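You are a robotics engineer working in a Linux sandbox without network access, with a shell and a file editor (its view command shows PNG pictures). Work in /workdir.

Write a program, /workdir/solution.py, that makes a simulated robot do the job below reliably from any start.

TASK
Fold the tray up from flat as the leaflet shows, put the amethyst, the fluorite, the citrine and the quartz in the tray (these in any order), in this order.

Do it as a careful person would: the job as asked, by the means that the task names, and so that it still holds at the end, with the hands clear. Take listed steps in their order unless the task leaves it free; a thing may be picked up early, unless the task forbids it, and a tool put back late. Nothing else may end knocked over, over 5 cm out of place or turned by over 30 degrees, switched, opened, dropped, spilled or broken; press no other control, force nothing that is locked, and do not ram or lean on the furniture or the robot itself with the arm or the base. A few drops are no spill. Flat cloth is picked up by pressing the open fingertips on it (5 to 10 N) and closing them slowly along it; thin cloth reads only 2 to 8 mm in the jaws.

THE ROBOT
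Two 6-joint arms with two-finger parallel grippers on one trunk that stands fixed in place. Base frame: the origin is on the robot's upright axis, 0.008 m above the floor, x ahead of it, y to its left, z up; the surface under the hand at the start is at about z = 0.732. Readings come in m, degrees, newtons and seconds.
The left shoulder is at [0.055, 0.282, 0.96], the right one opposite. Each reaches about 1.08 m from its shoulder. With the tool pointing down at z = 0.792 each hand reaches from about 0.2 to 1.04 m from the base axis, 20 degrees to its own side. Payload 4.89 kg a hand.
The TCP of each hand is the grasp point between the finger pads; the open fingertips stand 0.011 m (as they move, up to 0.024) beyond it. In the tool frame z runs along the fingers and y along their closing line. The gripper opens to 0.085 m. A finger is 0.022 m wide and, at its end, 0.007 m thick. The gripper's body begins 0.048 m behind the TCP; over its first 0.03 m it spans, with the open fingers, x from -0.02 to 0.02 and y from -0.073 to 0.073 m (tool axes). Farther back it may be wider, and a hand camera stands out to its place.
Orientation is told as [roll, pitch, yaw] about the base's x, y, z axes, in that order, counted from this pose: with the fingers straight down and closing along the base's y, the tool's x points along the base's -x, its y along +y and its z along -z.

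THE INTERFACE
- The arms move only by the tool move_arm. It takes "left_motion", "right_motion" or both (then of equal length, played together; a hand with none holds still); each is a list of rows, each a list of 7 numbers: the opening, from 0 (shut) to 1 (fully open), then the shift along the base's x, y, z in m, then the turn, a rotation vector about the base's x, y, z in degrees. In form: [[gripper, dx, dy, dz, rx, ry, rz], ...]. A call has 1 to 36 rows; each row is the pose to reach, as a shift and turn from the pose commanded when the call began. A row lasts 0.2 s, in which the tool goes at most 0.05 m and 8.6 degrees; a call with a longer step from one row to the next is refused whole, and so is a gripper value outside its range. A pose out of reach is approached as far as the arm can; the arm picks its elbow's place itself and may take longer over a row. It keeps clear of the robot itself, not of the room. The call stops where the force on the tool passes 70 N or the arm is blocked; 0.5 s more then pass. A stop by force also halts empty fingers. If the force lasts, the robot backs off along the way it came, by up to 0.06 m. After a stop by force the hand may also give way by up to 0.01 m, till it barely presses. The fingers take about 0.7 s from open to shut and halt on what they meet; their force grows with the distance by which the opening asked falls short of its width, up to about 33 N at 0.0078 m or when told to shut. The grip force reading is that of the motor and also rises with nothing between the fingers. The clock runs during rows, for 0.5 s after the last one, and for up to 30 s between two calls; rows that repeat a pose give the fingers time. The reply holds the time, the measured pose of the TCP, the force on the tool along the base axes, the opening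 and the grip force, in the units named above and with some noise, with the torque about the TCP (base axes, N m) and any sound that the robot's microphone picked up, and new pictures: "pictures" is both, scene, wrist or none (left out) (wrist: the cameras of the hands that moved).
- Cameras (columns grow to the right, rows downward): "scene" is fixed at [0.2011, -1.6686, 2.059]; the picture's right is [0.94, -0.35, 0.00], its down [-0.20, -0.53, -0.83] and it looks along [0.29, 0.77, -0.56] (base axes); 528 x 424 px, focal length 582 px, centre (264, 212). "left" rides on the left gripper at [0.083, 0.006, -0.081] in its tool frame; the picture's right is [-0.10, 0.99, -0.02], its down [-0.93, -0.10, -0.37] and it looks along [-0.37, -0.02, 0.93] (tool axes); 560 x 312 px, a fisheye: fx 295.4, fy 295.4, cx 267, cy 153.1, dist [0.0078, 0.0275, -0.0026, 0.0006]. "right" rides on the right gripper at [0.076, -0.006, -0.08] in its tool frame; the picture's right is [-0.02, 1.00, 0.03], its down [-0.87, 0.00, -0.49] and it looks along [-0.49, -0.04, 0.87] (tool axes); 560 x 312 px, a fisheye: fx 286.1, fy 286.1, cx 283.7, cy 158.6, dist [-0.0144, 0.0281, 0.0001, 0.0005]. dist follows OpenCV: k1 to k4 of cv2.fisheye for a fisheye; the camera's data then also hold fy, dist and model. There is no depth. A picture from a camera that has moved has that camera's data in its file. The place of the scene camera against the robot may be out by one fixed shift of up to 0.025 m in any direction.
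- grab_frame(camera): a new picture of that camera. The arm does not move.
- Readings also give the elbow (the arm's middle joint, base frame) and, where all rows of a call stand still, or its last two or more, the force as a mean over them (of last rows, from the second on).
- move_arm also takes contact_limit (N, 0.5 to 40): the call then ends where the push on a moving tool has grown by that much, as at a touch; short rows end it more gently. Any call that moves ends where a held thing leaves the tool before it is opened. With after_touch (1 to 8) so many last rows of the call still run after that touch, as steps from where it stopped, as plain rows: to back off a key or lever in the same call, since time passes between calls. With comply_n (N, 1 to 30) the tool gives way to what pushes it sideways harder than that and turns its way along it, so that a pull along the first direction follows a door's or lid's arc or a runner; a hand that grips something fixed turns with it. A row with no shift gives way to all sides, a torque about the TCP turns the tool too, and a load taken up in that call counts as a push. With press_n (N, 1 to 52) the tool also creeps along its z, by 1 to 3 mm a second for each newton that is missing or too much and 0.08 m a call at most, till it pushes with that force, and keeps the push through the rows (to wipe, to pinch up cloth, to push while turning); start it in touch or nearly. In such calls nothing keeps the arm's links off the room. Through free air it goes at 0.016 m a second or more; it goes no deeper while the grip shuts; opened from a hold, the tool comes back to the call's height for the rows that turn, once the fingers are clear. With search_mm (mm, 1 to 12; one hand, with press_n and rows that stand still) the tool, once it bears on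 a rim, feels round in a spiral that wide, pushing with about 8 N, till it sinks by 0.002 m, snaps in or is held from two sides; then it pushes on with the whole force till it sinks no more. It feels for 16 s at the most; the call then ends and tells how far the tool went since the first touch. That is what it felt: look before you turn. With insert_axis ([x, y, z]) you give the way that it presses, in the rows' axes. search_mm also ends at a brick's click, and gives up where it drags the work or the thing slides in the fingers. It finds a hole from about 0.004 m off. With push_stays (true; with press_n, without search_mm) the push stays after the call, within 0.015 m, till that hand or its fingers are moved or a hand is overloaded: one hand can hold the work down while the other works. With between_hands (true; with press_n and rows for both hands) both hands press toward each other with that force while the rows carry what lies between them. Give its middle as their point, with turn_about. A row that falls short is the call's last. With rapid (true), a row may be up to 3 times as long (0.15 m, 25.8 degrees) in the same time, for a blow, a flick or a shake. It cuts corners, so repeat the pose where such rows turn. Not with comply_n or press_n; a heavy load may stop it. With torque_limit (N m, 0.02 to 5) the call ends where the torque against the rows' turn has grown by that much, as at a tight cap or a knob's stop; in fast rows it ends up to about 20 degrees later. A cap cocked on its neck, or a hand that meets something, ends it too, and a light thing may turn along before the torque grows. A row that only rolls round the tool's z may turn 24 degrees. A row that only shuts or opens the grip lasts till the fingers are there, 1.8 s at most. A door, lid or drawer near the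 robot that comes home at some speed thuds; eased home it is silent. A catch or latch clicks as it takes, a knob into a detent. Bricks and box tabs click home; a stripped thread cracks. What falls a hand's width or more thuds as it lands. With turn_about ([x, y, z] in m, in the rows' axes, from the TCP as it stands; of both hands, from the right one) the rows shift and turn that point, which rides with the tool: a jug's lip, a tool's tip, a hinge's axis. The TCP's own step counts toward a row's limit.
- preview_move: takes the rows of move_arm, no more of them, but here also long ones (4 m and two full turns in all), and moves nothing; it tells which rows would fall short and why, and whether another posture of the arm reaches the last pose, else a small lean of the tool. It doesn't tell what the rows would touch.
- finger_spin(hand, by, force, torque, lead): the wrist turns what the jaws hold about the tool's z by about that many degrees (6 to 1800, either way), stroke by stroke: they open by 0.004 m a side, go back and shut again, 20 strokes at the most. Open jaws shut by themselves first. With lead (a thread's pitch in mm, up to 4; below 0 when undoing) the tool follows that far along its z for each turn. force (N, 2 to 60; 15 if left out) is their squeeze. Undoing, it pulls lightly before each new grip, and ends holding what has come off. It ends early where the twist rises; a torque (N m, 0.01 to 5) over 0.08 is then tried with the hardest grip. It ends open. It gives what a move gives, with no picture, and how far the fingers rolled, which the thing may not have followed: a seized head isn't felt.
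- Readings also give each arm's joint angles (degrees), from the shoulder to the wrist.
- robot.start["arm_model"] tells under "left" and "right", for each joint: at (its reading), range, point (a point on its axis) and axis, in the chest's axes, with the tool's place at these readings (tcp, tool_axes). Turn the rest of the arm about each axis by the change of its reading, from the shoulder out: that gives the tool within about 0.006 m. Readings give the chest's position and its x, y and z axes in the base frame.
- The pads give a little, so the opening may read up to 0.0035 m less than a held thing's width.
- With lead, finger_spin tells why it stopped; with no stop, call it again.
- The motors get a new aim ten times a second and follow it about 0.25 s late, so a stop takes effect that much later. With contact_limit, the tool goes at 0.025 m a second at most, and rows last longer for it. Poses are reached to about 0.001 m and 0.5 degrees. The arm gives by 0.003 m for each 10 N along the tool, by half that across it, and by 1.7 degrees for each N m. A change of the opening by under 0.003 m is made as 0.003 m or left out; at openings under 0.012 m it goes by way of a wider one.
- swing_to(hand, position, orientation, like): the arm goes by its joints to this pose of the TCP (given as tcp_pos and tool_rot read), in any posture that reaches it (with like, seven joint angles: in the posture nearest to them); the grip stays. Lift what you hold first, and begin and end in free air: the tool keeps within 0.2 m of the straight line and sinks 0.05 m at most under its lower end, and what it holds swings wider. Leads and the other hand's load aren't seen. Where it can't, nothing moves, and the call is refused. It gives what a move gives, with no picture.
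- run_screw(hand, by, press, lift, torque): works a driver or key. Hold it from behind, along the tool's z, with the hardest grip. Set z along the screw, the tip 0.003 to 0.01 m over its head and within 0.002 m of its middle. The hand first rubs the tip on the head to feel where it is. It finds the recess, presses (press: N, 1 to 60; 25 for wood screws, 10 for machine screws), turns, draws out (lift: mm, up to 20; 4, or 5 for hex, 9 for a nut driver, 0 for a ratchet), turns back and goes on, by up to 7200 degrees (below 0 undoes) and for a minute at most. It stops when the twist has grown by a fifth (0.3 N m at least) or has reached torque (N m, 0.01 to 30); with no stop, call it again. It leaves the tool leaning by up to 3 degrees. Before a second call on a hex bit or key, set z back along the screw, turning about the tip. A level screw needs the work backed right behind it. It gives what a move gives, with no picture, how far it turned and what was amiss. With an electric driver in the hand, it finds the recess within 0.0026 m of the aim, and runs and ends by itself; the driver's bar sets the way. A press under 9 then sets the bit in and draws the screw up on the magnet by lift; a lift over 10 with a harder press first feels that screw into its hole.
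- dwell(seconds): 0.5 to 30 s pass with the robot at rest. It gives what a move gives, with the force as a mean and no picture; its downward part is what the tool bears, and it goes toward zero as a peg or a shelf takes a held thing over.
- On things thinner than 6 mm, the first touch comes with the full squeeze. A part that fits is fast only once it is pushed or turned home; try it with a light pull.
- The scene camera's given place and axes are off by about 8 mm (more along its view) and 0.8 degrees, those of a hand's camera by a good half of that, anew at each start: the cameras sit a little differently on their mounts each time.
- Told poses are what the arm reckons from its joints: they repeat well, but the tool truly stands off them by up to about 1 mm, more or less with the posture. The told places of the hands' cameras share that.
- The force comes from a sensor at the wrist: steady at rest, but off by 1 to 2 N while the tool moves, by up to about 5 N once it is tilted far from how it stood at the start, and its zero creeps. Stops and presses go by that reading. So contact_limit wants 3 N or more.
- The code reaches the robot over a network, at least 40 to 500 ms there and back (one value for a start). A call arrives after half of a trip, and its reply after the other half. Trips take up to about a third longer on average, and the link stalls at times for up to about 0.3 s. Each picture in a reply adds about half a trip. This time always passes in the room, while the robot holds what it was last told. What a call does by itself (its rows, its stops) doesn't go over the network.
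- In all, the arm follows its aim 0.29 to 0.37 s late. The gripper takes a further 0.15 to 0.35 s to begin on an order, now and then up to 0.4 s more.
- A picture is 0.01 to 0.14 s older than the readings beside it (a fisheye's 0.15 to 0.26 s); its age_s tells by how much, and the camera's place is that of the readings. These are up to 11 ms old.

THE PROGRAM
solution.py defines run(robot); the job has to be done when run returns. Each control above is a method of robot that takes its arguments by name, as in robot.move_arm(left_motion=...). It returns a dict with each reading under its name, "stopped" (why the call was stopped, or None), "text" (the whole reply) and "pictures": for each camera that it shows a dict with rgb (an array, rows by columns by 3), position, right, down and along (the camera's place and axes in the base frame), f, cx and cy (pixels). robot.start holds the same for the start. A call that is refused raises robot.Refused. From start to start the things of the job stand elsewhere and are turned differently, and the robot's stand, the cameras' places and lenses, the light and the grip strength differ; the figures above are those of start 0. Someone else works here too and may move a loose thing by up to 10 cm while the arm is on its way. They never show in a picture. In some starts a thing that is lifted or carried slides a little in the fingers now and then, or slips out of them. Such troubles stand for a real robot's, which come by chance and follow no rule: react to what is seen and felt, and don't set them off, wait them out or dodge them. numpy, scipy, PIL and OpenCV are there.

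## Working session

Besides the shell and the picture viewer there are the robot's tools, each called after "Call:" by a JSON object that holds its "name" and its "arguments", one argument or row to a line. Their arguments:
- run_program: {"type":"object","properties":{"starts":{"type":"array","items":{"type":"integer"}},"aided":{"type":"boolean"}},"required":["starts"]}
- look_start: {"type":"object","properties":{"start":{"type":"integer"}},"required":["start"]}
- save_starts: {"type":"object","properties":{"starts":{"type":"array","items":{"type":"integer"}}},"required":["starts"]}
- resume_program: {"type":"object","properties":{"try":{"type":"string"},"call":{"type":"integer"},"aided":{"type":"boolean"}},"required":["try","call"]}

Start 0 reads:
clock: 0.0
left_tcp_pos: [0.7191, 0.2646, 0.9891]
left_tool_rot: [0.0, 0.0, 0.0]
left_contact_force: [0.0, 0.0, 0.0]
left_moment: [0.0, 0.0, 0.0]
left_grip_width: 0.0851
left_grip_force: 0.0
left_joint angles: [1.9, 26.2, 0.0, 80.2, 106.4, 90.0, 1.9]
left_elbow: [0.247, 0.407, 1.3412]
right_tcp_pos: [0.7066, -0.2565, 0.9947]
right_tool_rot: [0.0, 0.0, 0.0]
right_contact_force: [0.0, 0.0, 0.0]
right_moment: [0.0, 0.0, 0.0]
right_grip_width: 0.0851
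right_grip_force: 0.1
right_joint angles: [2.6, 24.6, 0.0, 81.6, 106.2, 90.0, 2.6]
right_elbow: [0.2369, -0.405, 1.346]
chest position: [-0.0001, 0.0002, 0.96]
chest axes: [[1.0, 0.0, 0.0], [0.0, 1.0, 0.0], [0.0, 0.0, 1.0]]
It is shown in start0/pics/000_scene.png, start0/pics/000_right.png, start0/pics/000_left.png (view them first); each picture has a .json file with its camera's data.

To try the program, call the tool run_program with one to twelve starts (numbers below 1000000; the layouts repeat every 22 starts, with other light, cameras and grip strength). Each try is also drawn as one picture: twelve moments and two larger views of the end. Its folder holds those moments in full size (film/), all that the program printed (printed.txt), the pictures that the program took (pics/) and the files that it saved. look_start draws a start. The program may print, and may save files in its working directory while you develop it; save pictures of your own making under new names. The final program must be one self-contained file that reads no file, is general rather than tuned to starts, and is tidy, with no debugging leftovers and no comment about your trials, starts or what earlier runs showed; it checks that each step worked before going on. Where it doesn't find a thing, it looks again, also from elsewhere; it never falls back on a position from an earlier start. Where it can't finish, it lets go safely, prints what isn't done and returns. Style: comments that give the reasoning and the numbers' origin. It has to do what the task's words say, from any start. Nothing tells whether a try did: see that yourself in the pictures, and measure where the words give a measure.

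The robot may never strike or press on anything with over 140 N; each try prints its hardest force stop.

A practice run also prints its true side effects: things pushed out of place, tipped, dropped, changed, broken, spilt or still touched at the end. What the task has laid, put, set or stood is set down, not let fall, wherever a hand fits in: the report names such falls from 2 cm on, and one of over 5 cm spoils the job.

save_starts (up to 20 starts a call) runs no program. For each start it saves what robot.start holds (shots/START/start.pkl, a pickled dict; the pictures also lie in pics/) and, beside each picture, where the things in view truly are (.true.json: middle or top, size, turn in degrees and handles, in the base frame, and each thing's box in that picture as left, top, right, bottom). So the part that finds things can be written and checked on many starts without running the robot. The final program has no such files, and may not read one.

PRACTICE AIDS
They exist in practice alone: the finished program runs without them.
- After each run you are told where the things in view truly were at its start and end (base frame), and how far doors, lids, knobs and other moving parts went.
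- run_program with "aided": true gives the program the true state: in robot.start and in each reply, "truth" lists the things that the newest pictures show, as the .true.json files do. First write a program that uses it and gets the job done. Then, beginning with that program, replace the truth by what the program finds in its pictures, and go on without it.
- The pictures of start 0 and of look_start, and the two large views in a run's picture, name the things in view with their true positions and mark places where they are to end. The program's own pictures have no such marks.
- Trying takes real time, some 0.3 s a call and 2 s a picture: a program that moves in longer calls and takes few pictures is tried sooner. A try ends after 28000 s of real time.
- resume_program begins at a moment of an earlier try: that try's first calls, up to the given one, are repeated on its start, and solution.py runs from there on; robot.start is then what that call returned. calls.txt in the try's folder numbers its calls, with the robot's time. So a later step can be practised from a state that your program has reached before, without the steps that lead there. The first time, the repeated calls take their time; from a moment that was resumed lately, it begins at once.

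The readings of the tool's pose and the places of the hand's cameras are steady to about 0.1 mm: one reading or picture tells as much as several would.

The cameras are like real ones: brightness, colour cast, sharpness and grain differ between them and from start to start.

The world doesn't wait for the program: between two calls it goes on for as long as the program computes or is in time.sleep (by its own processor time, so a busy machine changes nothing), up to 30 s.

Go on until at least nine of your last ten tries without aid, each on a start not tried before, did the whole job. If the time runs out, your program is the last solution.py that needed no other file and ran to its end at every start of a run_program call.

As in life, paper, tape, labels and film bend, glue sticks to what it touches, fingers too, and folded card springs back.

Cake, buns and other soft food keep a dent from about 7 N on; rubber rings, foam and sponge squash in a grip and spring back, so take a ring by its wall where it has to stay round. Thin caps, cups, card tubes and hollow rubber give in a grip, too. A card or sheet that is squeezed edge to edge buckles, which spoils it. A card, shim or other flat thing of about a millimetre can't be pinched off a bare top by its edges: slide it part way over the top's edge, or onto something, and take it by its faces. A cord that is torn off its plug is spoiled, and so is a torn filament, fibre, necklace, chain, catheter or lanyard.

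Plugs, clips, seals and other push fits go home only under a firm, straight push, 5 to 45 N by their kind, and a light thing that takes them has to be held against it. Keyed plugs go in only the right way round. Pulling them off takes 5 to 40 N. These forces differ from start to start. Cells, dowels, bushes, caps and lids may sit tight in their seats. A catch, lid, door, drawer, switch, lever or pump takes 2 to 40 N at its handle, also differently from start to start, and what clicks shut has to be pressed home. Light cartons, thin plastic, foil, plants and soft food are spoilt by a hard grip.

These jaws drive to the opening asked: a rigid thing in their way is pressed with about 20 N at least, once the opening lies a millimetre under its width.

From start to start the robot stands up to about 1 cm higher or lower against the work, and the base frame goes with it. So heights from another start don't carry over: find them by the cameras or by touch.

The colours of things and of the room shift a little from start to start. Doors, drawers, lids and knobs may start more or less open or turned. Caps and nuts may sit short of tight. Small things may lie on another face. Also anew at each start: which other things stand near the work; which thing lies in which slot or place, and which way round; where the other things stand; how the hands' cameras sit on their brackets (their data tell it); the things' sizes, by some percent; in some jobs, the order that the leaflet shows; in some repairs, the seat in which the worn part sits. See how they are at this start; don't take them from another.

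```bash
cd /workdir && ls -laR . | head -50 && cat start0/pics/*.json
```

```text
.:
total 16
drwxr-xr-x  4 agent agent 4096 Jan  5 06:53 .
drwxr-xr-x 22 root  root  4096 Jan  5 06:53 ..
drwxr-xr-x  2 agent agent 4096 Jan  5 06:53 pics
drwxr-xr-x  3 agent agent 4096 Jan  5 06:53 start0

./pics:
total 8
drwxr-xr-x 2 agent agent 4096 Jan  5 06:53 .
drwxr-xr-x 4 agent agent 4096 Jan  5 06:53 ..

./start0:
total 12
drwxr-xr-x 3 agent agent 4096 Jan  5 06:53 .
drwxr-xr-x 4 agent agent 4096 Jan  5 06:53 ..
drwxr-xr-x 2 agent agent 4096 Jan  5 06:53 pics

./start0/pics:
total 796
drwxr-xr-x 2 agent agent   4096 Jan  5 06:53 .
drwxr-xr-x 3 agent agent   4096 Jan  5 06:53 ..
-rw-r--r-- 1 agent agent    272 Jan  1  1970 000_left.json
-rw-r--r-- 1 agent agent 208032 Jan  1  1970 000_left.png
-rw-r--r-- 1 agent agent    274 Jan  1  1970 000_right.json
-rw-r--r-- 1 agent agent 283983 Jan  1  1970 000_right.png
-rw-r--r-- 1 agent agent    197 Jan  1  1970 000_scene.json
-rw-r--r-- 1 agent agent 295448 Jan  1  1970 000_scene.png
{"position": [0.637, 0.2701, 1.069], "right": [0.102, 0.9947, 0.0163], "down": [0.9255, -0.1009, 0.3651], "along": [0.3648, -0.0221, -0.9308], "f": 295.4, "cx": 267.0, "cy": 153.1, "fy": 295.4, "dist": [0.0078, 0.0275, -0.0026, 0.0006], "model": "fisheye", "age_s": 0.185}{"position": [0.632, -0.2616, 1.0733], "right": [0.0177, 0.9993, -0.0336], "down": [0.8744, 0.0008, 0.4853], "along": [0.485, -0.0379, -0.8737], "f": 286.1, "cx": 283.7, "cy": 158.6, "fy": 286.1, "dist": [-0.0144, 0.0281, 0.0001, 0.0005], "model": "fisheye", "age_s": 0.206}{"position": [0.2011, -1.6686, 2.059], "right": [0.9374, -0.3481, 0.0], "down": [-0.1966, -0.5294, -0.8253], "along": [0.2873, 0.7736, -0.5648], "f": 582.5, "cx": 264.0, "cy": 212.0, "age_s": 0.08}
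```

View /workdir/start0/pics/000_scene.png

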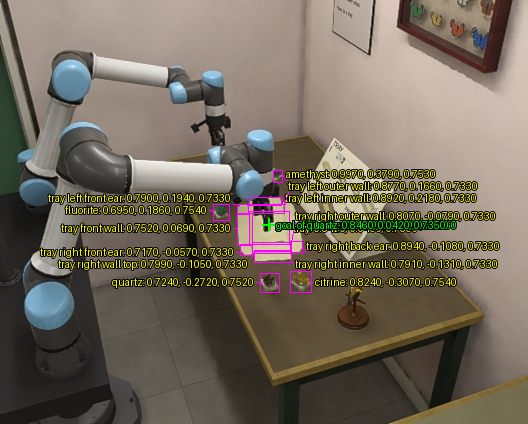

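View /workdir/start0/pics/000_right.png

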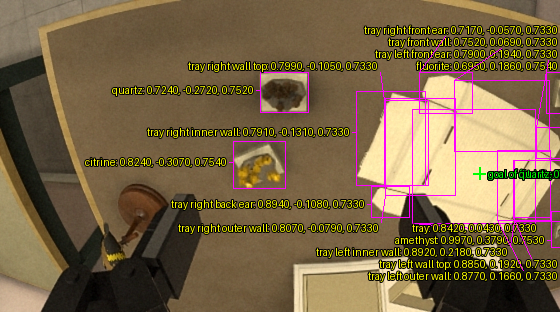

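View /workdir/start0/pics/000_left.png

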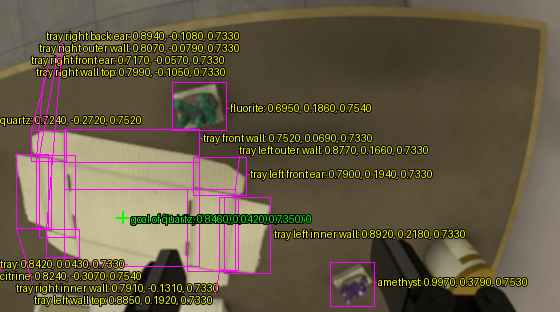

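Call:
{"name": "save_starts", "arguments": {
  "starts": [0,1,2,3,4,5,6,7,8,9,10,11]
}}

```text
shots/0: start.pkl, pics/000_scene.true.json, pics/000_right.true.json, pics/000_left.true.json
shots/1: start.pkl, pics/000_scene.true.json, pics/000_right.true.json, pics/000_left.true.json
shots/2: start.pkl, pics/000_scene.true.json, pics/000_right.true.json, pics/000_left.true.json
shots/3: start.pkl, pics/000_scene.true.json, pics/000_right.true.json, pics/000_left.true.json
shots/4: start.pkl, pics/000_scene.true.json, pics/000_right.true.json, pics/000_left.true.json
shots/5: start.pkl, pics/000_scene.true.json, pics/000_right.true.json, pics/000_left.true.json
shots/6: start.pkl, pics/000_scene.true.json, pics/000_right.true.json, pics/000_left.true.json
shots/7: start.pkl, pics/000_scene.true.json, pics/000_right.true.json, pics/000_left.true.json
shots/8: start.pkl, pics/000_scene.true.json, pics/000_right.true.json, pics/000_left.true.json
shots/9: start.pkl, pics/000_scene.true.json, pics/000_right.true.json, pics/000_left.true.json
shots/10: start.pkl, pics/000_scene.true.json, pics/000_right.true.json, pics/000_left.true.json
shots/11: start.pkl, pics/000_scene.true.json, pics/000_right.true.json, pics/000_left.true.json
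```

Call:
{"name": "look_start", "arguments": {
  "start": 1
}}

```text
clock: 0.0
left_tcp_pos: [0.5672, 0.5253, 1.0049]
left_tool_rot: [0.0, 0.0, 0.0]
left_contact_force: [0.0, 0.0, 0.0]
left_moment: [0.0, 0.0, 0.0]
left_grip_width: 0.0851
left_grip_force: 0.1
left_joint angles: [-26.7, 4.5, 0.0, 105.9, 110.4, 90.0, -26.7]
left_elbow: [0.093, 0.429, 1.384]
right_tcp_pos: [0.5587, -0.0488, 1.0425]
right_tool_rot: [0.1, -0.1, 0.1]
right_contact_force: [0.0, 0.0, 0.0]
right_moment: [0.0, 0.0, 0.0]
right_grip_width: 0.0851
right_grip_force: 0.0
right_joint angles: [24.2, 16.9, 0.0, 85.2, 102.2, 90.0, 24.1]
right_elbow: [0.1698, -0.363, 1.3669]
chest position: [0.0001, 0.0, 0.9599]
chest axes: [[1.0, 0.0003, 0.0], [-0.0003, 1.0, 0.0], [0.0, 0.0, 1.0]]
pictures: runs/002_start1/pics/000_scene.png, runs/002_start1/pics/000_right.png, runs/002_start1/pics/000_left.png
```

```bash
cd /workdir && ls -R shots/0 && python3 -c "
import json,pickle
for x in json.load(open('shots/0/pics/000_scene.true.json')) if isinstance(json.load(open('shots/0/pics/000_scene.true.json')),list) else json.load(open('shots/0/pics/000_scene.true.json')).items(): print(x)
s=pickle.load(open('shots/0/start.pkl','rb'))
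for k,v in s.items():
    if k!='pictures': print(k,v)
print(s['pictures']['left'].keys())
"; nproc; free -g; python3 -c "import cv2,scipy,numpy; print(cv2.__version__,scipy.__version__,numpy.__version__)"; pip list 2>/dev/null
```

```text
shots/0:
pics
start.pkl

shots/0/pics:
000_left.json
000_left.png
000_left.true.json
000_right.json
000_right.png
000_right.true.json
000_scene.json
000_scene.png
000_scene.true.json
('time_s', 0.0)
('things', [{'name': 'tray', 'centre': [0.842, 0.043, 0.733], 'size': [0.206, 0.138, 0.003], 'yaw': -106.0, 'tilt': 0, 'foot_top_z': [0.732, 0.735], 'box': [249, 211, 289, 244]}, {'name': 'amethyst', 'centre': [0.997, 0.379, 0.753], 'size': [0.053, 0.045, 0.043], 'yaw': 118.0, 'tilt': 0, 'foot_top_z': [0.732, 0.775], 'box': [273, 170, 282, 182]}, {'name': 'tray inside', 'top': [0.846, 0.042, 0.735], 'size': [0.162, 0.111], 'yaw': -106.0}, {'name': 'fluorite', 'centre': [0.695, 0.186, 0.754], 'size': [0.053, 0.045, 0.043], 'yaw': 96.0, 'tilt': 0, 'foot_top_z': [0.732, 0.775], 'box': [213, 204, 229, 220]}, {'name': 'citrine', 'centre': [0.824, -0.307, 0.754], 'size': [0.054, 0.046, 0.043], 'yaw': 114.0, 'tilt': 0, 'foot_top_z': [0.732, 0.775], 'box': [290, 271, 311, 292]}, {'name': 'quartz', 'centre': [0.724, -0.272, 0.752], 'size': [0.055, 0.047, 0.041], 'yaw': 90.0, 'tilt': 0, 'foot_top_z': [0.732, 0.773], 'box': [260, 273, 279, 292]}, {'name': 'tray left front ear', 'centre': [0.79, 0.194, 0.733], 'handles': [[0.801, 0.218, 0.733]], 'moves': 'turns', 'axis': [0.96, -0.28, 0.0], 'pivot': [0.78, 0.165, 0.733], 'now': 0.0, 'shut_open': [90.0, 0.0], 'box': [237, 204, 248, 214]}, {'name': 'tray right inner wall', 'centre': [0.791, -0.131, 0.733], 'handles': [[0.787, -0.146, 0.733]], 'moves': 'turns', 'axis': [-0.96, 0.28, 0.0], 'pivot': [0.798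, -0.109, 0.733], 'now': 0.0, 'shut_open': [90.0, 0.0], 'box': [254, 251, 291, 262]}, {'name': 'tray left inner wall', 'centre': [0.892, 0.218, 0.733], 'handles': [[0.897, 0.233, 0.733]], 'moves': 'turns', 'axis': [0.96, -0.28, 0.0], 'pivot': [0.886, 0.195, 0.733], 'now': 0.0, 'shut_open': [90.0, 0.0], 'box': [249, 197, 281, 205]}, {'name': 'tray left wall top', 'centre': [0.885, 0.192, 0.733], 'moves': 'turns', 'axis': [0.96, -0.28, 0.0], 'pivot': [0.884, 0.189, 0.733], 'now': 0.0, 'shut_open': [90.0, 0.0]}, {'name': 'tray right wall top', 'centre': [0.799, -0.105, 0.733], 'moves': 'turns', 'axis': [-0.96, 0.28, 0.0], 'pivot': [0.8, -0.102, 0.733], 'now': 0.0, 'shut_open': [90.0, 0.0], 'box': [254, 250, 290, 253]}, {'name': 'tray left outer wall', 'centre': [0.877, 0.166, 0.733], 'moves': 'turns', 'axis': [0.96, -0.28, 0.0], 'pivot': [0.871, 0.142, 0.733], 'now': 0.0, 'shut_open': [90.0, 0.0], 'box': [248, 204, 284, 213]}, {'name': 'tray front wall', 'centre': [0.752, 0.069, 0.733], 'moves': 'turns', 'axis': [0.28, 0.96, 0.0], 'pivot': [0.776, 0.062, 0.733], 'now': 0.0, 'shut_open': [90.0, 0.0], 'box': [237, 213, 252, 245]}, {'name': 'tray right front ear', 'centre': [0.717, -0.057, 0.733], 'handles': [[0.714, -0.083, 0.733]], 'moves': 'turns', 'axis': [-0.96, 0.28, 0.0], 'pivot': [0.724, -0.027, 0.733], 'now': 0.0, 'shut_open': [90.0, 0.0], 'box': [240, 244, 252, 255]}, {'name': 'tray right outer wall', 'centre': [0.807, -0.079, 0.733], 'moves': 'turns', 'axis': [-0.96, 0.28, 0.0], 'pivot': [0.813, -0.056, 0.733], 'now': 0.0, 'shut_open': [90.0, 0.0], 'box': [252, 242, 291, 253]}, {'name': 'tray right back ear', 'centre': [0.894, -0.108, 0.733], 'handles': [[0.883, -0.132, 0.733]], 'moves': 'turns', 'axis': [-0.96, 0.28, 0.0], 'pivot': [0.904, -0.079, 0.733], 'now': 0.0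, 'shut_open': [90.0, 0.0], 'box': [290, 241, 302, 253]}])
stopped None
text clock: 0.0
left_tcp_pos: [0.7191, 0.2646, 0.9891]
left_tool_rot: [0.0, 0.0, 0.0]
left_contact_force: [0.0, 0.0, 0.0]
left_moment: [0.0, 0.0, 0.0]
left_grip_width: 0.0851
left_grip_force: 0.0
left_joint angles: [1.9, 26.2, 0.0, 80.2, 106.4, 90.0, 1.9]
left_elbow: [0.247, 0.407, 1.3412]
right_tcp_pos: [0.7066, -0.2565, 0.9947]
right_tool_rot: [0.0, 0.0, 0.0]
right_contact_force: [0.0, 0.0, 0.0]
right_moment: [0.0, 0.0, 0.0]
right_grip_width: 0.0851
right_grip_force: 0.1
right_joint angles: [2.6, 24.6, 0.0, 81.6, 106.2, 90.0, 2.6]
right_elbow: [0.2369, -0.405, 1.346]
chest position: [-0.0001, 0.0002, 0.96]
chest axes: [[1.0, 0.0, 0.0], [0.0, 1.0, 0.0], [0.0, 0.0, 1.0]]
clock 0.0
left_tcp_pos [0.7191, 0.2646, 0.9891]
left_tool_rot [0.0, 0.0, 0.0]
left_contact_force [0.0, 0.0, 0.0]
left_moment [0.0, 0.0, 0.0]
left_grip_width 0.0851
left_grip_force 0.0
left_joint angles [1.9, 26.2, 0.0, 80.2, 106.4, 90.0, 1.9]
left_elbow [0.247, 0.407, 1.3412]
right_tcp_pos [0.7066, -0.2565, 0.9947]
right_tool_rot [0.0, 0.0, 0.0]
right_contact_force [0.0, 0.0, 0.0]
right_moment [0.0, 0.0, 0.0]
right_grip_width 0.0851
right_grip_force 0.1
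right_joint angles [2.6, 24.6, 0.0, 81.6, 106.2, 90.0, 2.6]
right_elbow [0.2369, -0.405, 1.346]
chest position [-0.0001, 0.0002, 0.96]
chest axes [[1.0, 0.0, 0.0], [0.0, 1.0, 0.0], [0.0, 0.0, 1.0]]
arm_model {'left': {'at': [1.86, 26.19, 0.0, 80.16, 106.37, 90.02, 1.87], 'range': [[-170.0, 170.0], [-95.0, 112.0], [0.0, 0.0], [2.0, 164.0], [-66.0, 273.0], [-170.0, 170.0], [-175.0, 175.0]], 'point': [[0.06, 0.42, 0.0], [0.0555, 0.2821, 0.0], [0.0555, 0.2821, 0.0], [0.2473, 0.4069, 0.3814], [0.6232, 0.3947, 0.271], [0.6191, 0.2678, 0.271], [0.7191, 0.2645, 0.171]], 'axis': [[0.0, 0.0, -1.0], [0.0325, 0.9995, 0.0], [0.0, 0.0, 0.0], [0.0325, 0.9995, 0.0], [-0.0325, -0.9995, 0.0], [0.9995, -0.0325, 0.0003], [-0.0003, -0.0003, 1.0]], 'slides': [False, False, False, False, False, False, False], 'tcp': [0.7191, 0.2646, 0.029], 'tool_axes': [[-1.0, -0.0002, -0.0003], [-0.0002, 1.0, 0.0003], [0.0003, 0.0003, -1.0]]}, 'right': {'at': [2.61, 24.65, 0.0, 81.56, 106.16, 90.0, 2.6], 'range': [[-170.0, 170.0], [-95.0, 112.0], [0.0, 0.0], [2.0, 164.0], [-66.0, 273.0], [-170.0, 170.0], [-175.0, 175.0]], 'point': [[0.06, -0.42, 0.0], [0.0537, -0.2821, 0.0], [0.0537, -0.2821, 0.0], [0.2367, -0.4049, 0.3863], [0.6128, -0.3878, 0.2769], [0.607, -0.2609, 0.2769], [0.7068, -0.2564, 0.1768]], 'axis': [[0.0, 0.0, 1.0], [-0.0455, 0.999, 0.0], [0.0, 0.0, 0.0], [-0.0455, 0.999, 0.0], [0.0455, -0.999, 0.0], [-0.999, -0.0455, 0.0007], [-0.0007, -0.0001, -1.0]], 'slides': [False, False, False, False, False, False, False], 'tcp': [0.7067, -0.2564, 0.0348], 'tool_axes': [[-1.0, -0.0002, 0.0007], [-0.0002, 1.0, -0.0001], [-0.0007, -0.0001, -1.0]]}}
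dict_keys(['position', 'right', 'down', 'along', 'f', 'cx', 'cy', 'fy', 'dist', 'model', 'age_s', 'rgb'])
2
               total        used        free      shared  buff/cache   available
Mem:               3           0           3           0           0           3
Swap:              0           0           0
4.12.0 1.16.1 2.3.5
```

Call:
{"name": "save_starts", "arguments": {
  "starts": [12,13,14,15,16,17,18,19,20,21]
}}

```text
shots/12: start.pkl, pics/000_scene.true.json, pics/000_right.true.json, pics/000_left.true.json
shots/13: start.pkl, pics/000_scene.true.json, pics/000_right.true.json, pics/000_left.true.json
shots/14: start.pkl, pics/000_scene.true.json, pics/000_right.true.json, pics/000_left.true.json
shots/15: start.pkl, pics/000_scene.true.json, pics/000_right.true.json, pics/000_left.true.json
shots/16: start.pkl, pics/000_scene.true.json, pics/000_right.true.json, pics/000_left.true.json
shots/17: start.pkl, pics/000_scene.true.json, pics/000_right.true.json, pics/000_left.true.json
shots/18: start.pkl, pics/000_scene.true.json, pics/000_right.true.json, pics/000_left.true.json
shots/19: start.pkl, pics/000_scene.true.json, pics/000_right.true.json, pics/000_left.true.json
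shots/20: start.pkl, pics/000_scene.true.json, pics/000_right.true.json, pics/000_left.true.json
shots/21: start.pkl, pics/000_scene.true.json, pics/000_right.true.json, pics/000_left.true.json
```

```bash
cd /workdir && mkdir -p tmp && cat > mont.py <<'EOF'
import sys, cv2, numpy as np
def mont(files, out, cols=2, scale=1.0, labels=True):
    ims=[]
    for f in files:
        im=cv2.imread(f) if isinstance(f,str) else f
        if scale!=1: im=cv2.resize(im,None,fx=scale,fy=scale,interpolation=cv2.INTER_CUBIC if scale>1 else cv2.INTER_AREA)
        if labels and isinstance(f,str): cv2.putText(im,f[-34:],(3,12),0,0.4,(0,255,255),1)
        ims.append(im)
    h=max(i.shape[0] for i in ims); w=max(i.shape[1] for i in ims)
    rows=(len(ims)+cols-1)//cols
    M=np.zeros((rows*h,cols*w,3),np.uint8)
    for k,i in enumerate(ims):
        M[(k//cols)*h:(k//cols)*h+i.shape[0],(k%cols)*w:(k%cols)*w+i.shape[1]]=i
    cv2.imwrite(out,M)
if __name__=='__main__':
    mont(sys.argv[4:],sys.argv[1],int(sys.argv[2]),float(sys.argv[3]))
EOF
python3 mont.py tmp/a.png 3 1 shots/{0,1,2,3,4,5,6,7,8}/pics/000_scene.png
python3 mont.py tmp/b.png 1 2 shots/0/pics/000_{left,right}.png
python3 - <<'EOF'
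import json
for s in range(22):
    T={}
    for c in ['scene','left','right']:
        for t in json.load(open(f'shots/{s}/pics/000_{c}.true.json'))['things']:
            T[t['name']]=t
    print(s,'tray',T['tray']['centre'],T['tray']['size'],T['tray']['yaw'], T.get('tray inside',{}).get('size'), len(T))
    for n,t in T.items():
        if not n.startswith('tray'): print('    ',n,t.get('centre'),t.get('size'),t.get('yaw'))
EOF
```

```text
0 tray [0.842, 0.043, 0.733] [0.206, 0.138, 0.003] -106.0 [0.162, 0.111] 16
     amethyst [0.997, 0.379, 0.753] [0.053, 0.045, 0.043] 118.0
     fluorite [0.695, 0.186, 0.754] [0.053, 0.045, 0.043] 96.0
     citrine [0.824, -0.307, 0.754] [0.054, 0.046, 0.043] 114.0
     quartz [0.724, -0.272, 0.752] [0.055, 0.047, 0.041] 90.0
1 tray [0.766, 0.246, 0.737] [0.206, 0.138, 0.003] 138.0 [0.162, 0.111] 15
     amethyst [0.735, 0.575, 0.757] [0.055, 0.047, 0.044] 91.0
     fluorite [0.961, 0.454, 0.757] [0.052, 0.044, 0.043] 36.0
     citrine [0.733, -0.031, 0.757] [0.055, 0.047, 0.044] 154.0
     quartz [0.828, -0.013, 0.756] [0.053, 0.045, 0.041] -130.0
     plaster tub [0.667, 0.729, 0.785] [0.082, 0.082, 0.1] 109.0
2 tray [0.852, -0.056, 0.743] [0.206, 0.138, 0.003] 109.0 [0.162, 0.111] 16
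     amethyst [0.925, 0.287, 0.762] [0.051, 0.044, 0.042] 72.0
     fluorite [0.983, 0.077, 0.763] [0.053, 0.045, 0.043] -40.0
     citrine [0.739, -0.286, 0.765] [0.058, 0.049, 0.046] -148.0
     quartz [0.727, -0.396, 0.761] [0.051, 0.044, 0.039] -17.0
     specimen jar [0.825, -0.553, 0.809] [0.066, 0.066, 0.136] 153.0
3 tray [0.781, 0.079, 0.747] [0.206, 0.138, 0.003] -96.0 [0.162, 0.111] 16
     amethyst [0.774, 0.43, 0.768] [0.057, 0.048, 0.046] 24.0
     fluorite [0.867, 0.351, 0.767] [0.053, 0.045, 0.043] -156.0
     citrine [0.859, -0.192, 0.768] [0.057, 0.048, 0.045] 62.0
     quartz [0.699, -0.346, 0.766] [0.052, 0.044, 0.041] -129.0
     mounted finch [0.769, 0.64, 0.822] [0.1, 0.098, 0.154] 106.0
4 tray [0.788, -0.093, 0.746] [0.206, 0.138, 0.003] 81.0 [0.162, 0.111] 16
     amethyst [1.011, 0.222, 0.768] [0.057, 0.049, 0.046] 131.0
     fluorite [0.834, 0.25, 0.769] [0.058, 0.049, 0.047] -133.0
     citrine [0.706, -0.409, 0.768] [0.057, 0.048, 0.045] 65.0
     quartz [0.984, -0.117, 0.765] [0.057, 0.049, 0.041] -99.0
5 tray [0.792, 0.1, 0.743] [0.206, 0.138, 0.003] 72.0 [0.162, 0.111] 16
     amethyst [0.722, 0.368, 0.764] [0.054, 0.046, 0.044] -5.0
     fluorite [1.001, 0.417, 0.765] [0.057, 0.048, 0.047] -143.0
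     citrine [0.769, -0.189, 0.765] [0.058, 0.049, 0.046] 40.0
     quartz [0.724, -0.323, 0.762] [0.054, 0.046, 0.041] -162.0
     book [0.907, 0.63, 0.848] [0.027, 0.152, 0.213] -37.0
     mounted jay [0.949, -0.434, 0.848] [0.164, 0.098, 0.212] -50.0
6 tray [0.789, 0.076, 0.748] [0.206, 0.138, 0.003] -60.0 [0.162, 0.111] 16
     amethyst [0.945, 0.324, 0.767] [0.051, 0.043, 0.041] -27.0
     fluorite [0.679, 0.388, 0.768] [0.052, 0.044, 0.043] 169.0
     citrine [0.817, -0.268, 0.767] [0.05, 0.043, 0.04] 57.0
     quartz [0.665, -0.124, 0.767] [0.053, 0.045, 0.041] -89.0
     specimen jar [0.645, -0.389, 0.818] [0.066, 0.066, 0.143] -121.0
7 tray [0.751, 0.037, 0.747] [0.206, 0.138, 0.003] -129.0 [0.162, 0.111] 16
     amethyst [0.908, 0.243, 0.767] [0.054, 0.046, 0.043] 69.0
     fluorite [0.905, 0.332, 0.768] [0.055, 0.047, 0.045] 129.0
     citrine [0.816, -0.336, 0.766] [0.051, 0.044, 0.041] -18.0
     quartz [0.685, -0.204, 0.767] [0.055, 0.047, 0.044] 43.0
     mounted finch [0.756, -0.479, 0.822] [0.1, 0.098, 0.154] -95.0
8 tray [0.824, 0.177, 0.746] [0.206, 0.138, 0.003] -131.0 [0.162, 0.111] 12
     amethyst [0.77, 0.46, 0.767] [0.056, 0.048, 0.045] -87.0
     fluorite [1.054, 0.434, 0.766] [0.052, 0.044, 0.043] 9.0
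     citrine [0.878, -0.221, 0.767] [0.058, 0.049, 0.047] 102.0
     quartz [0.94, -0.102, 0.765] [0.054, 0.046, 0.041] -91.0
9 tray [0.777, -0.077, 0.751] [0.206, 0.138, 0.003] -52.0 [0.162, 0.111] 14
     amethyst [0.806, 0.358, 0.77] [0.05, 0.043, 0.041] 31.0
     fluorite [0.829, 0.229, 0.77] [0.051, 0.043, 0.042] 92.0
     citrine [0.977, -0.43, 0.77] [0.051, 0.044, 0.041] -128.0
     quartz [0.963, -0.327, 0.769] [0.053, 0.045, 0.04] 170.0
10 tray [0.835, 0.101, 0.75] [0.206, 0.138, 0.003] -124.0 [0.162, 0.111] 16
     amethyst [0.778, 0.308, 0.769] [0.05, 0.043, 0.04] 37.0
     fluorite [0.886, 0.434, 0.772] [0.057, 0.049, 0.047] -64.0
     citrine [0.783, -0.386, 0.772] [0.057, 0.049, 0.046] -111.0
     quartz [0.945, -0.156, 0.768] [0.055, 0.047, 0.039] -22.0
11 tray [0.88, -0.215, 0.736] [0.206, 0.138, 0.003] -82.0 [0.162, 0.111] 14
     amethyst [0.755, 0.368, 0.757] [0.055, 0.047, 0.044] -166.0
     fluorite [0.706, 0.248, 0.756] [0.052, 0.045, 0.043] -134.0
     citrine [0.646, -0.324, 0.756] [0.054, 0.046, 0.043] -130.0
     quartz [0.79, -0.459, 0.756] [0.052, 0.044, 0.041] 3.0
12 tray [0.793, -0.107, 0.748] [0.206, 0.138, 0.003] 43.0 [0.162, 0.111] 15
     amethyst [0.813, 0.155, 0.768] [0.054, 0.046, 0.043] -78.0
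     fluorite [0.738, 0.295, 0.768] [0.053, 0.045, 0.044] 22.0
     citrine [0.643, -0.331, 0.767] [0.052, 0.044, 0.042] 88.0
     quartz [0.746, -0.334, 0.768] [0.055, 0.047, 0.043] -32.0
     mounted finch [0.726, 0.476, 0.823] [0.1, 0.098, 0.154] 24.0
13 tray [0.698, -0.088, 0.747] [0.206, 0.138, 0.003] 179.0 [0.162, 0.111] 14
     amethyst [0.672, 0.14, 0.768] [0.055, 0.047, 0.045] 38.0
     fluorite [0.694, 0.306, 0.767] [0.053, 0.045, 0.044] -26.0
     citrine [0.705, -0.348, 0.766] [0.052, 0.044, 0.041] 102.0
     quartz [0.947, -0.407, 0.766] [0.057, 0.049, 0.041] -71.0
14 tray [0.752, -0.058, 0.737] [0.206, 0.138, 0.003] 33.0 [0.162, 0.111] 15
     amethyst [0.799, 0.242, 0.757] [0.054, 0.046, 0.043] -163.0
     fluorite [0.715, 0.155, 0.756] [0.051, 0.043, 0.042] 110.0
     citrine [0.824, -0.318, 0.758] [0.055, 0.047, 0.044] 13.0
     quartz [0.724, -0.337, 0.755] [0.055, 0.047, 0.04] -43.0
15 tray [0.681, -0.071, 0.75] [0.206, 0.138, 0.003] -106.0 [0.162, 0.111] 16
     amethyst [0.829, 0.245, 0.772] [0.058, 0.049, 0.047] -131.0
     fluorite [0.783, 0.346, 0.772] [0.057, 0.049, 0.047] -93.0
     citrine [0.785, -0.321, 0.77] [0.053, 0.045, 0.043] 104.0
     quartz [0.995, -0.296, 0.769] [0.056, 0.047, 0.039] 109.0
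16 tray [0.761, -0.025, 0.736] [0.206, 0.138, 0.003] -137.0 [0.162, 0.111] 16
     amethyst [0.835, 0.391, 0.754] [0.05, 0.043, 0.04] 26.0
     fluorite [0.952, 0.32, 0.755] [0.05, 0.042, 0.041] -157.0
     citrine [0.717, -0.277, 0.755] [0.053, 0.045, 0.042] -50.0
     quartz [0.873, -0.348, 0.754] [0.054, 0.046, 0.039] 157.0
17 tray [0.817, -0.238, 0.739] [0.206, 0.138, 0.003] -73.0 [0.162, 0.111] 15
     amethyst [0.888, 0.301, 0.761] [0.057, 0.048, 0.046] 113.0
     fluorite [0.838, 0.144, 0.761] [0.057, 0.048, 0.047] -131.0
     citrine [0.597, -0.387, 0.76] [0.055, 0.047, 0.044] -3.0
     quartz [0.739, -0.529, 0.758] [0.055, 0.047, 0.039] -27.0
18 tray [0.847, 0.024, 0.735] [0.206, 0.138, 0.003] 62.0 [0.162, 0.111] 16
     amethyst [0.826, 0.331, 0.757] [0.058, 0.05, 0.047] 31.0
     fluorite [0.877, 0.253, 0.754] [0.051, 0.043, 0.042] 13.0
     citrine [0.767, -0.376, 0.754] [0.051, 0.044, 0.041] -156.0
     quartz [0.895, -0.271, 0.753] [0.05, 0.043, 0.039] 73.0
     hide paste tub [0.874, -0.515, 0.783] [0.082, 0.082, 0.1] 161.0
19 tray [0.868, 0.035, 0.735] [0.206, 0.138, 0.003] -99.0 [0.162, 0.111] 15
     amethyst [0.839, 0.306, 0.755] [0.053, 0.045, 0.043] 60.0
     fluorite [0.707, 0.214, 0.756] [0.054, 0.046, 0.044] -11.0
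     citrine [0.775, -0.267, 0.755] [0.054, 0.046, 0.044] -108.0
     quartz [0.881, -0.385, 0.755] [0.054, 0.046, 0.043] -36.0
20 tray [0.723, -0.038, 0.737] [0.206, 0.138, 0.003] -112.0 [0.162, 0.111] 16
     amethyst [0.86, 0.221, 0.756] [0.051, 0.043, 0.041] -21.0
     fluorite [0.649, 0.192, 0.758] [0.054, 0.046, 0.044] 172.0
     citrine [0.924, -0.251, 0.756] [0.052, 0.044, 0.041] 100.0
     quartz [0.927, -0.102, 0.755] [0.058, 0.049, 0.039] 74.0
     bark perch log [0.927, -0.472, 0.844] [0.098, 0.093, 0.216] -9.0
21 tray [0.844, 0.007, 0.749] [0.206, 0.138, 0.003] 73.0 [0.162, 0.111] 12
     amethyst [0.739, 0.381, 0.77] [0.057, 0.049, 0.046] 48.0
     fluorite [0.895, 0.376, 0.77] [0.056, 0.048, 0.046] -58.0
     citrine [0.674, -0.128, 0.769] [0.055, 0.047, 0.044] 12.0
     quartz [0.897, -0.425, 0.768] [0.051, 0.043, 0.043] 85.0
```

View /workdir/tmp/a.png

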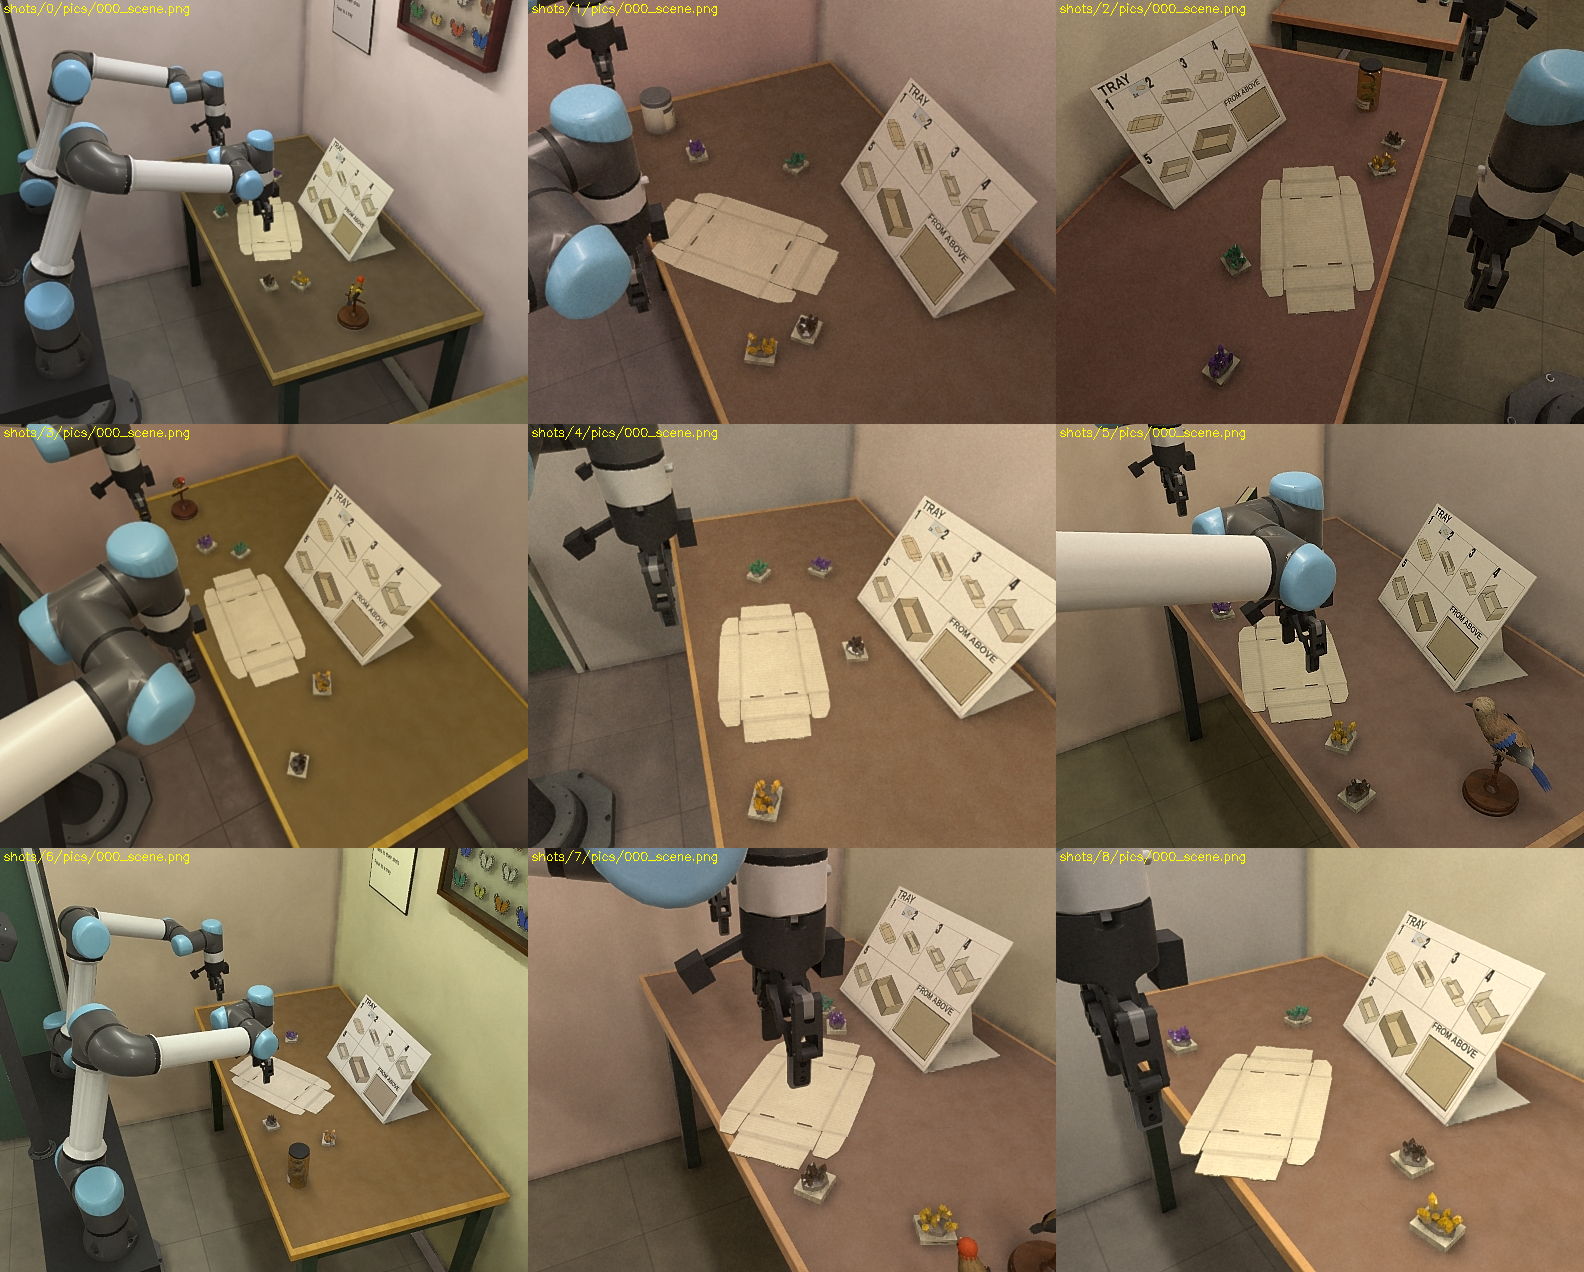

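View /workdir/tmp/b.png

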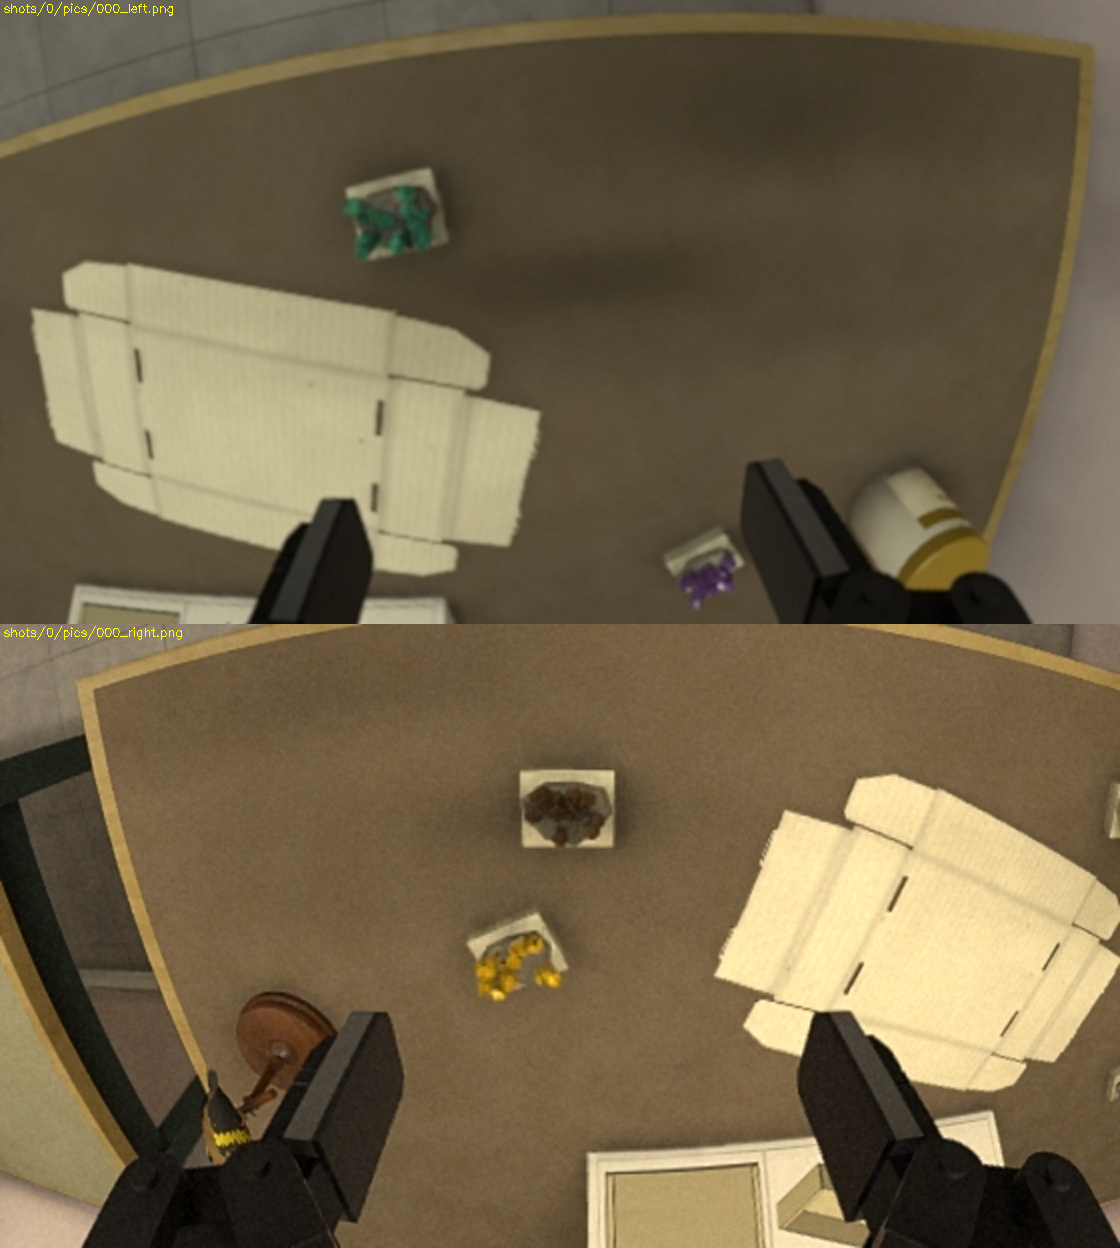

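```bash
cd /workdir && python3 mont.py tmp/a.png 4 0.8 shots/{9,10,11,12,13,14,15,16,17,18,19,20,21}/pics/000_scene.png
python3 - <<'EOF'
import json
for s in [0,13]:
    T={}
    for c in ['scene','left','right']:
        for t in json.load(open(f'shots/{s}/pics/000_{c}.true.json'))['things']:
            T[t['name']]=t
    for n in sorted(T):
        t=dict(T[n]); t.pop('box',None)
        if n.startswith('tray'): print(t)
EOF
cat > solution.py <<'EOF'
import numpy as np, cv2
def run(robot):
    r=robot.swing_to(hand='left',position=[0.92,0.04,0.98],orientation=[0,-30,0])
    print(r['text'])
    r=robot.grab_frame(camera='left')
    print(r.keys())
    r=robot.swing_to(hand='left',position=[0.95,-0.06,0.96],orientation=[0,-45,0])
    r=robot.grab_frame(camera='left')
    r=robot.swing_to(hand='left',position=[0.95,0.1,0.96],orientation=[0,-45,0])
    r=robot.grab_frame(camera='left')
    r=robot.swing_to(hand='left',position=[0.86,0.04,0.90],orientation=[0,15,-16])
    r=robot.grab_frame(camera='left')
    r=robot.swing_to(hand='left',position=[0.90,0.17,0.80],orientation=[0,15,-16])
    r=robot.grab_frame(camera='left')
    print(r['text'])
EOF
```

```text
{'name': 'tray', 'centre': [0.842, 0.043, 0.733], 'size': [0.206, 0.138, 0.003], 'yaw': -106.0, 'tilt': 0, 'foot_top_z': [0.732, 0.735]}
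{'name': 'tray front wall', 'centre': [0.752, 0.069, 0.733], 'moves': 'turns', 'axis': [0.28, 0.96, 0.0], 'pivot': [0.776, 0.062, 0.733], 'now': 0.0, 'shut_open': [90.0, 0.0]}
{'name': 'tray inside', 'top': [0.846, 0.042, 0.735], 'size': [0.162, 0.111], 'yaw': -106.0}
{'name': 'tray left front ear', 'centre': [0.79, 0.194, 0.733], 'handles': [[0.801, 0.218, 0.733]], 'moves': 'turns', 'axis': [0.96, -0.28, 0.0], 'pivot': [0.78, 0.165, 0.733], 'now': 0.0, 'shut_open': [90.0, 0.0]}
{'name': 'tray left inner wall', 'centre': [0.892, 0.218, 0.733], 'handles': [[0.897, 0.233, 0.733]], 'moves': 'turns', 'axis': [0.96, -0.28, 0.0], 'pivot': [0.886, 0.195, 0.733], 'now': 0.0, 'shut_open': [90.0, 0.0]}
{'name': 'tray left outer wall', 'centre': [0.877, 0.166, 0.733], 'moves': 'turns', 'axis': [0.96, -0.28, 0.0], 'pivot': [0.871, 0.142, 0.733], 'now': 0.0, 'shut_open': [90.0, 0.0]}
{'name': 'tray left wall top', 'centre': [0.885, 0.192, 0.733], 'moves': 'turns', 'axis': [0.96, -0.28, 0.0], 'pivot': [0.884, 0.189, 0.733], 'now': 0.0, 'shut_open': [90.0, 0.0]}
{'name': 'tray right back ear', 'centre': [0.894, -0.108, 0.733], 'handles': [[0.883, -0.132, 0.733]], 'moves': 'turns', 'axis': [-0.96, 0.28, 0.0], 'pivot': [0.904, -0.079, 0.733], 'now': 0.0, 'shut_open': [90.0, 0.0]}
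{'name': 'tray right front ear', 'centre': [0.717, -0.057, 0.733], 'handles': [[0.714, -0.083, 0.733]], 'moves': 'turns', 'axis': [-0.96, 0.28, 0.0], 'pivot': [0.724, -0.027, 0.733], 'now': 0.0, 'shut_open': [90.0, 0.0]}
{'name': 'tray right inner wall', 'centre': [0.791, -0.131, 0.733], 'handles': [[0.787, -0.146, 0.733]], 'moves': 'turns', 'axis': [-0.96, 0.28, 0.0], 'pivot': [0.798, -0.109, 0.733], 'now': 0.0, 'shut_open': [90.0, 0.0]}
{'name': 'tray right outer wall', 'centre': [0.807, -0.079, 0.733], 'moves': 'turns', 'axis': [-0.96, 0.28, 0.0], 'pivot': [0.813, -0.056, 0.733], 'now': 0.0, 'shut_open': [90.0, 0.0]}
{'name': 'tray right wall top', 'centre': [0.799, -0.105, 0.733], 'moves': 'turns', 'axis': [-0.96, 0.28, 0.0], 'pivot': [0.8, -0.102, 0.733], 'now': 0.0, 'shut_open': [90.0, 0.0]}
{'name': 'tray', 'centre': [0.698, -0.088, 0.747], 'size': [0.206, 0.138, 0.003], 'yaw': 179.0, 'tilt': 0, 'foot_top_z': [0.745, 0.748]}
{'name': 'tray back wall', 'centre': [0.696, -0.181, 0.747], 'moves': 'turns', 'axis': [-1.0, 0.02, 0.0], 'pivot': [0.697, -0.157, 0.747], 'now': 0.0, 'shut_open': [90.0, 0.0]}
{'name': 'tray front wall', 'centre': [0.701, 0.005, 0.747], 'moves': 'turns', 'axis': [1.0, -0.02, 0.0], 'pivot': [0.7, -0.019, 0.747], 'now': 0.0, 'shut_open': [90.0, 0.0]}
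{'name': 'tray inside', 'top': [0.698, -0.092, 0.748], 'size': [0.162, 0.111], 'yaw': 179.0}
{'name': 'tray left back ear', 'centre': [0.826, -0.183, 0.747], 'handles': [[0.853, -0.18, 0.747]], 'moves': 'turns', 'axis': [-0.02, -1.0, 0.0], 'pivot': [0.796, -0.184, 0.747], 'now': 0.0, 'shut_open': [90.0, 0.0]}
{'name': 'tray right back ear', 'centre': [0.566, -0.177, 0.747], 'handles': [[0.539, -0.172, 0.747]], 'moves': 'turns', 'axis': [0.02, 1.0, 0.0], 'pivot': [0.596, -0.179, 0.747], 'now': 0.0, 'shut_open': [90.0, 0.0]}
{'name': 'tray right front ear', 'centre': [0.57, 0.007, 0.747], 'handles': [[0.544, 0.003, 0.747]], 'moves': 'turns', 'axis': [0.02, 1.0, 0.0], 'pivot': [0.601, 0.008, 0.747], 'now': 0.0, 'shut_open': [90.0, 0.0]}
{'name': 'tray right inner wall', 'centre': [0.517, -0.084, 0.747], 'handles': [[0.501, -0.083, 0.747]], 'moves': 'turns', 'axis': [0.02, 1.0, 0.0], 'pivot': [0.54, -0.084, 0.747], 'now': 0.0, 'shut_open': [90.0, 0.0]}
{'name': 'tray right outer wall', 'centre': [0.571, -0.085, 0.747], 'moves': 'turns', 'axis': [0.02, 1.0, 0.0], 'pivot': [0.595, -0.086, 0.747], 'now': -0.0, 'shut_open': [90.0, 0.0]}
{'name': 'tray right wall top', 'centre': [0.543, -0.084, 0.747], 'moves': 'turns', 'axis': [0.02, 1.0, 0.0], 'pivot': [0.547, -0.084, 0.747], 'now': 0.0, 'shut_open': [90.0, 0.0]}
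```

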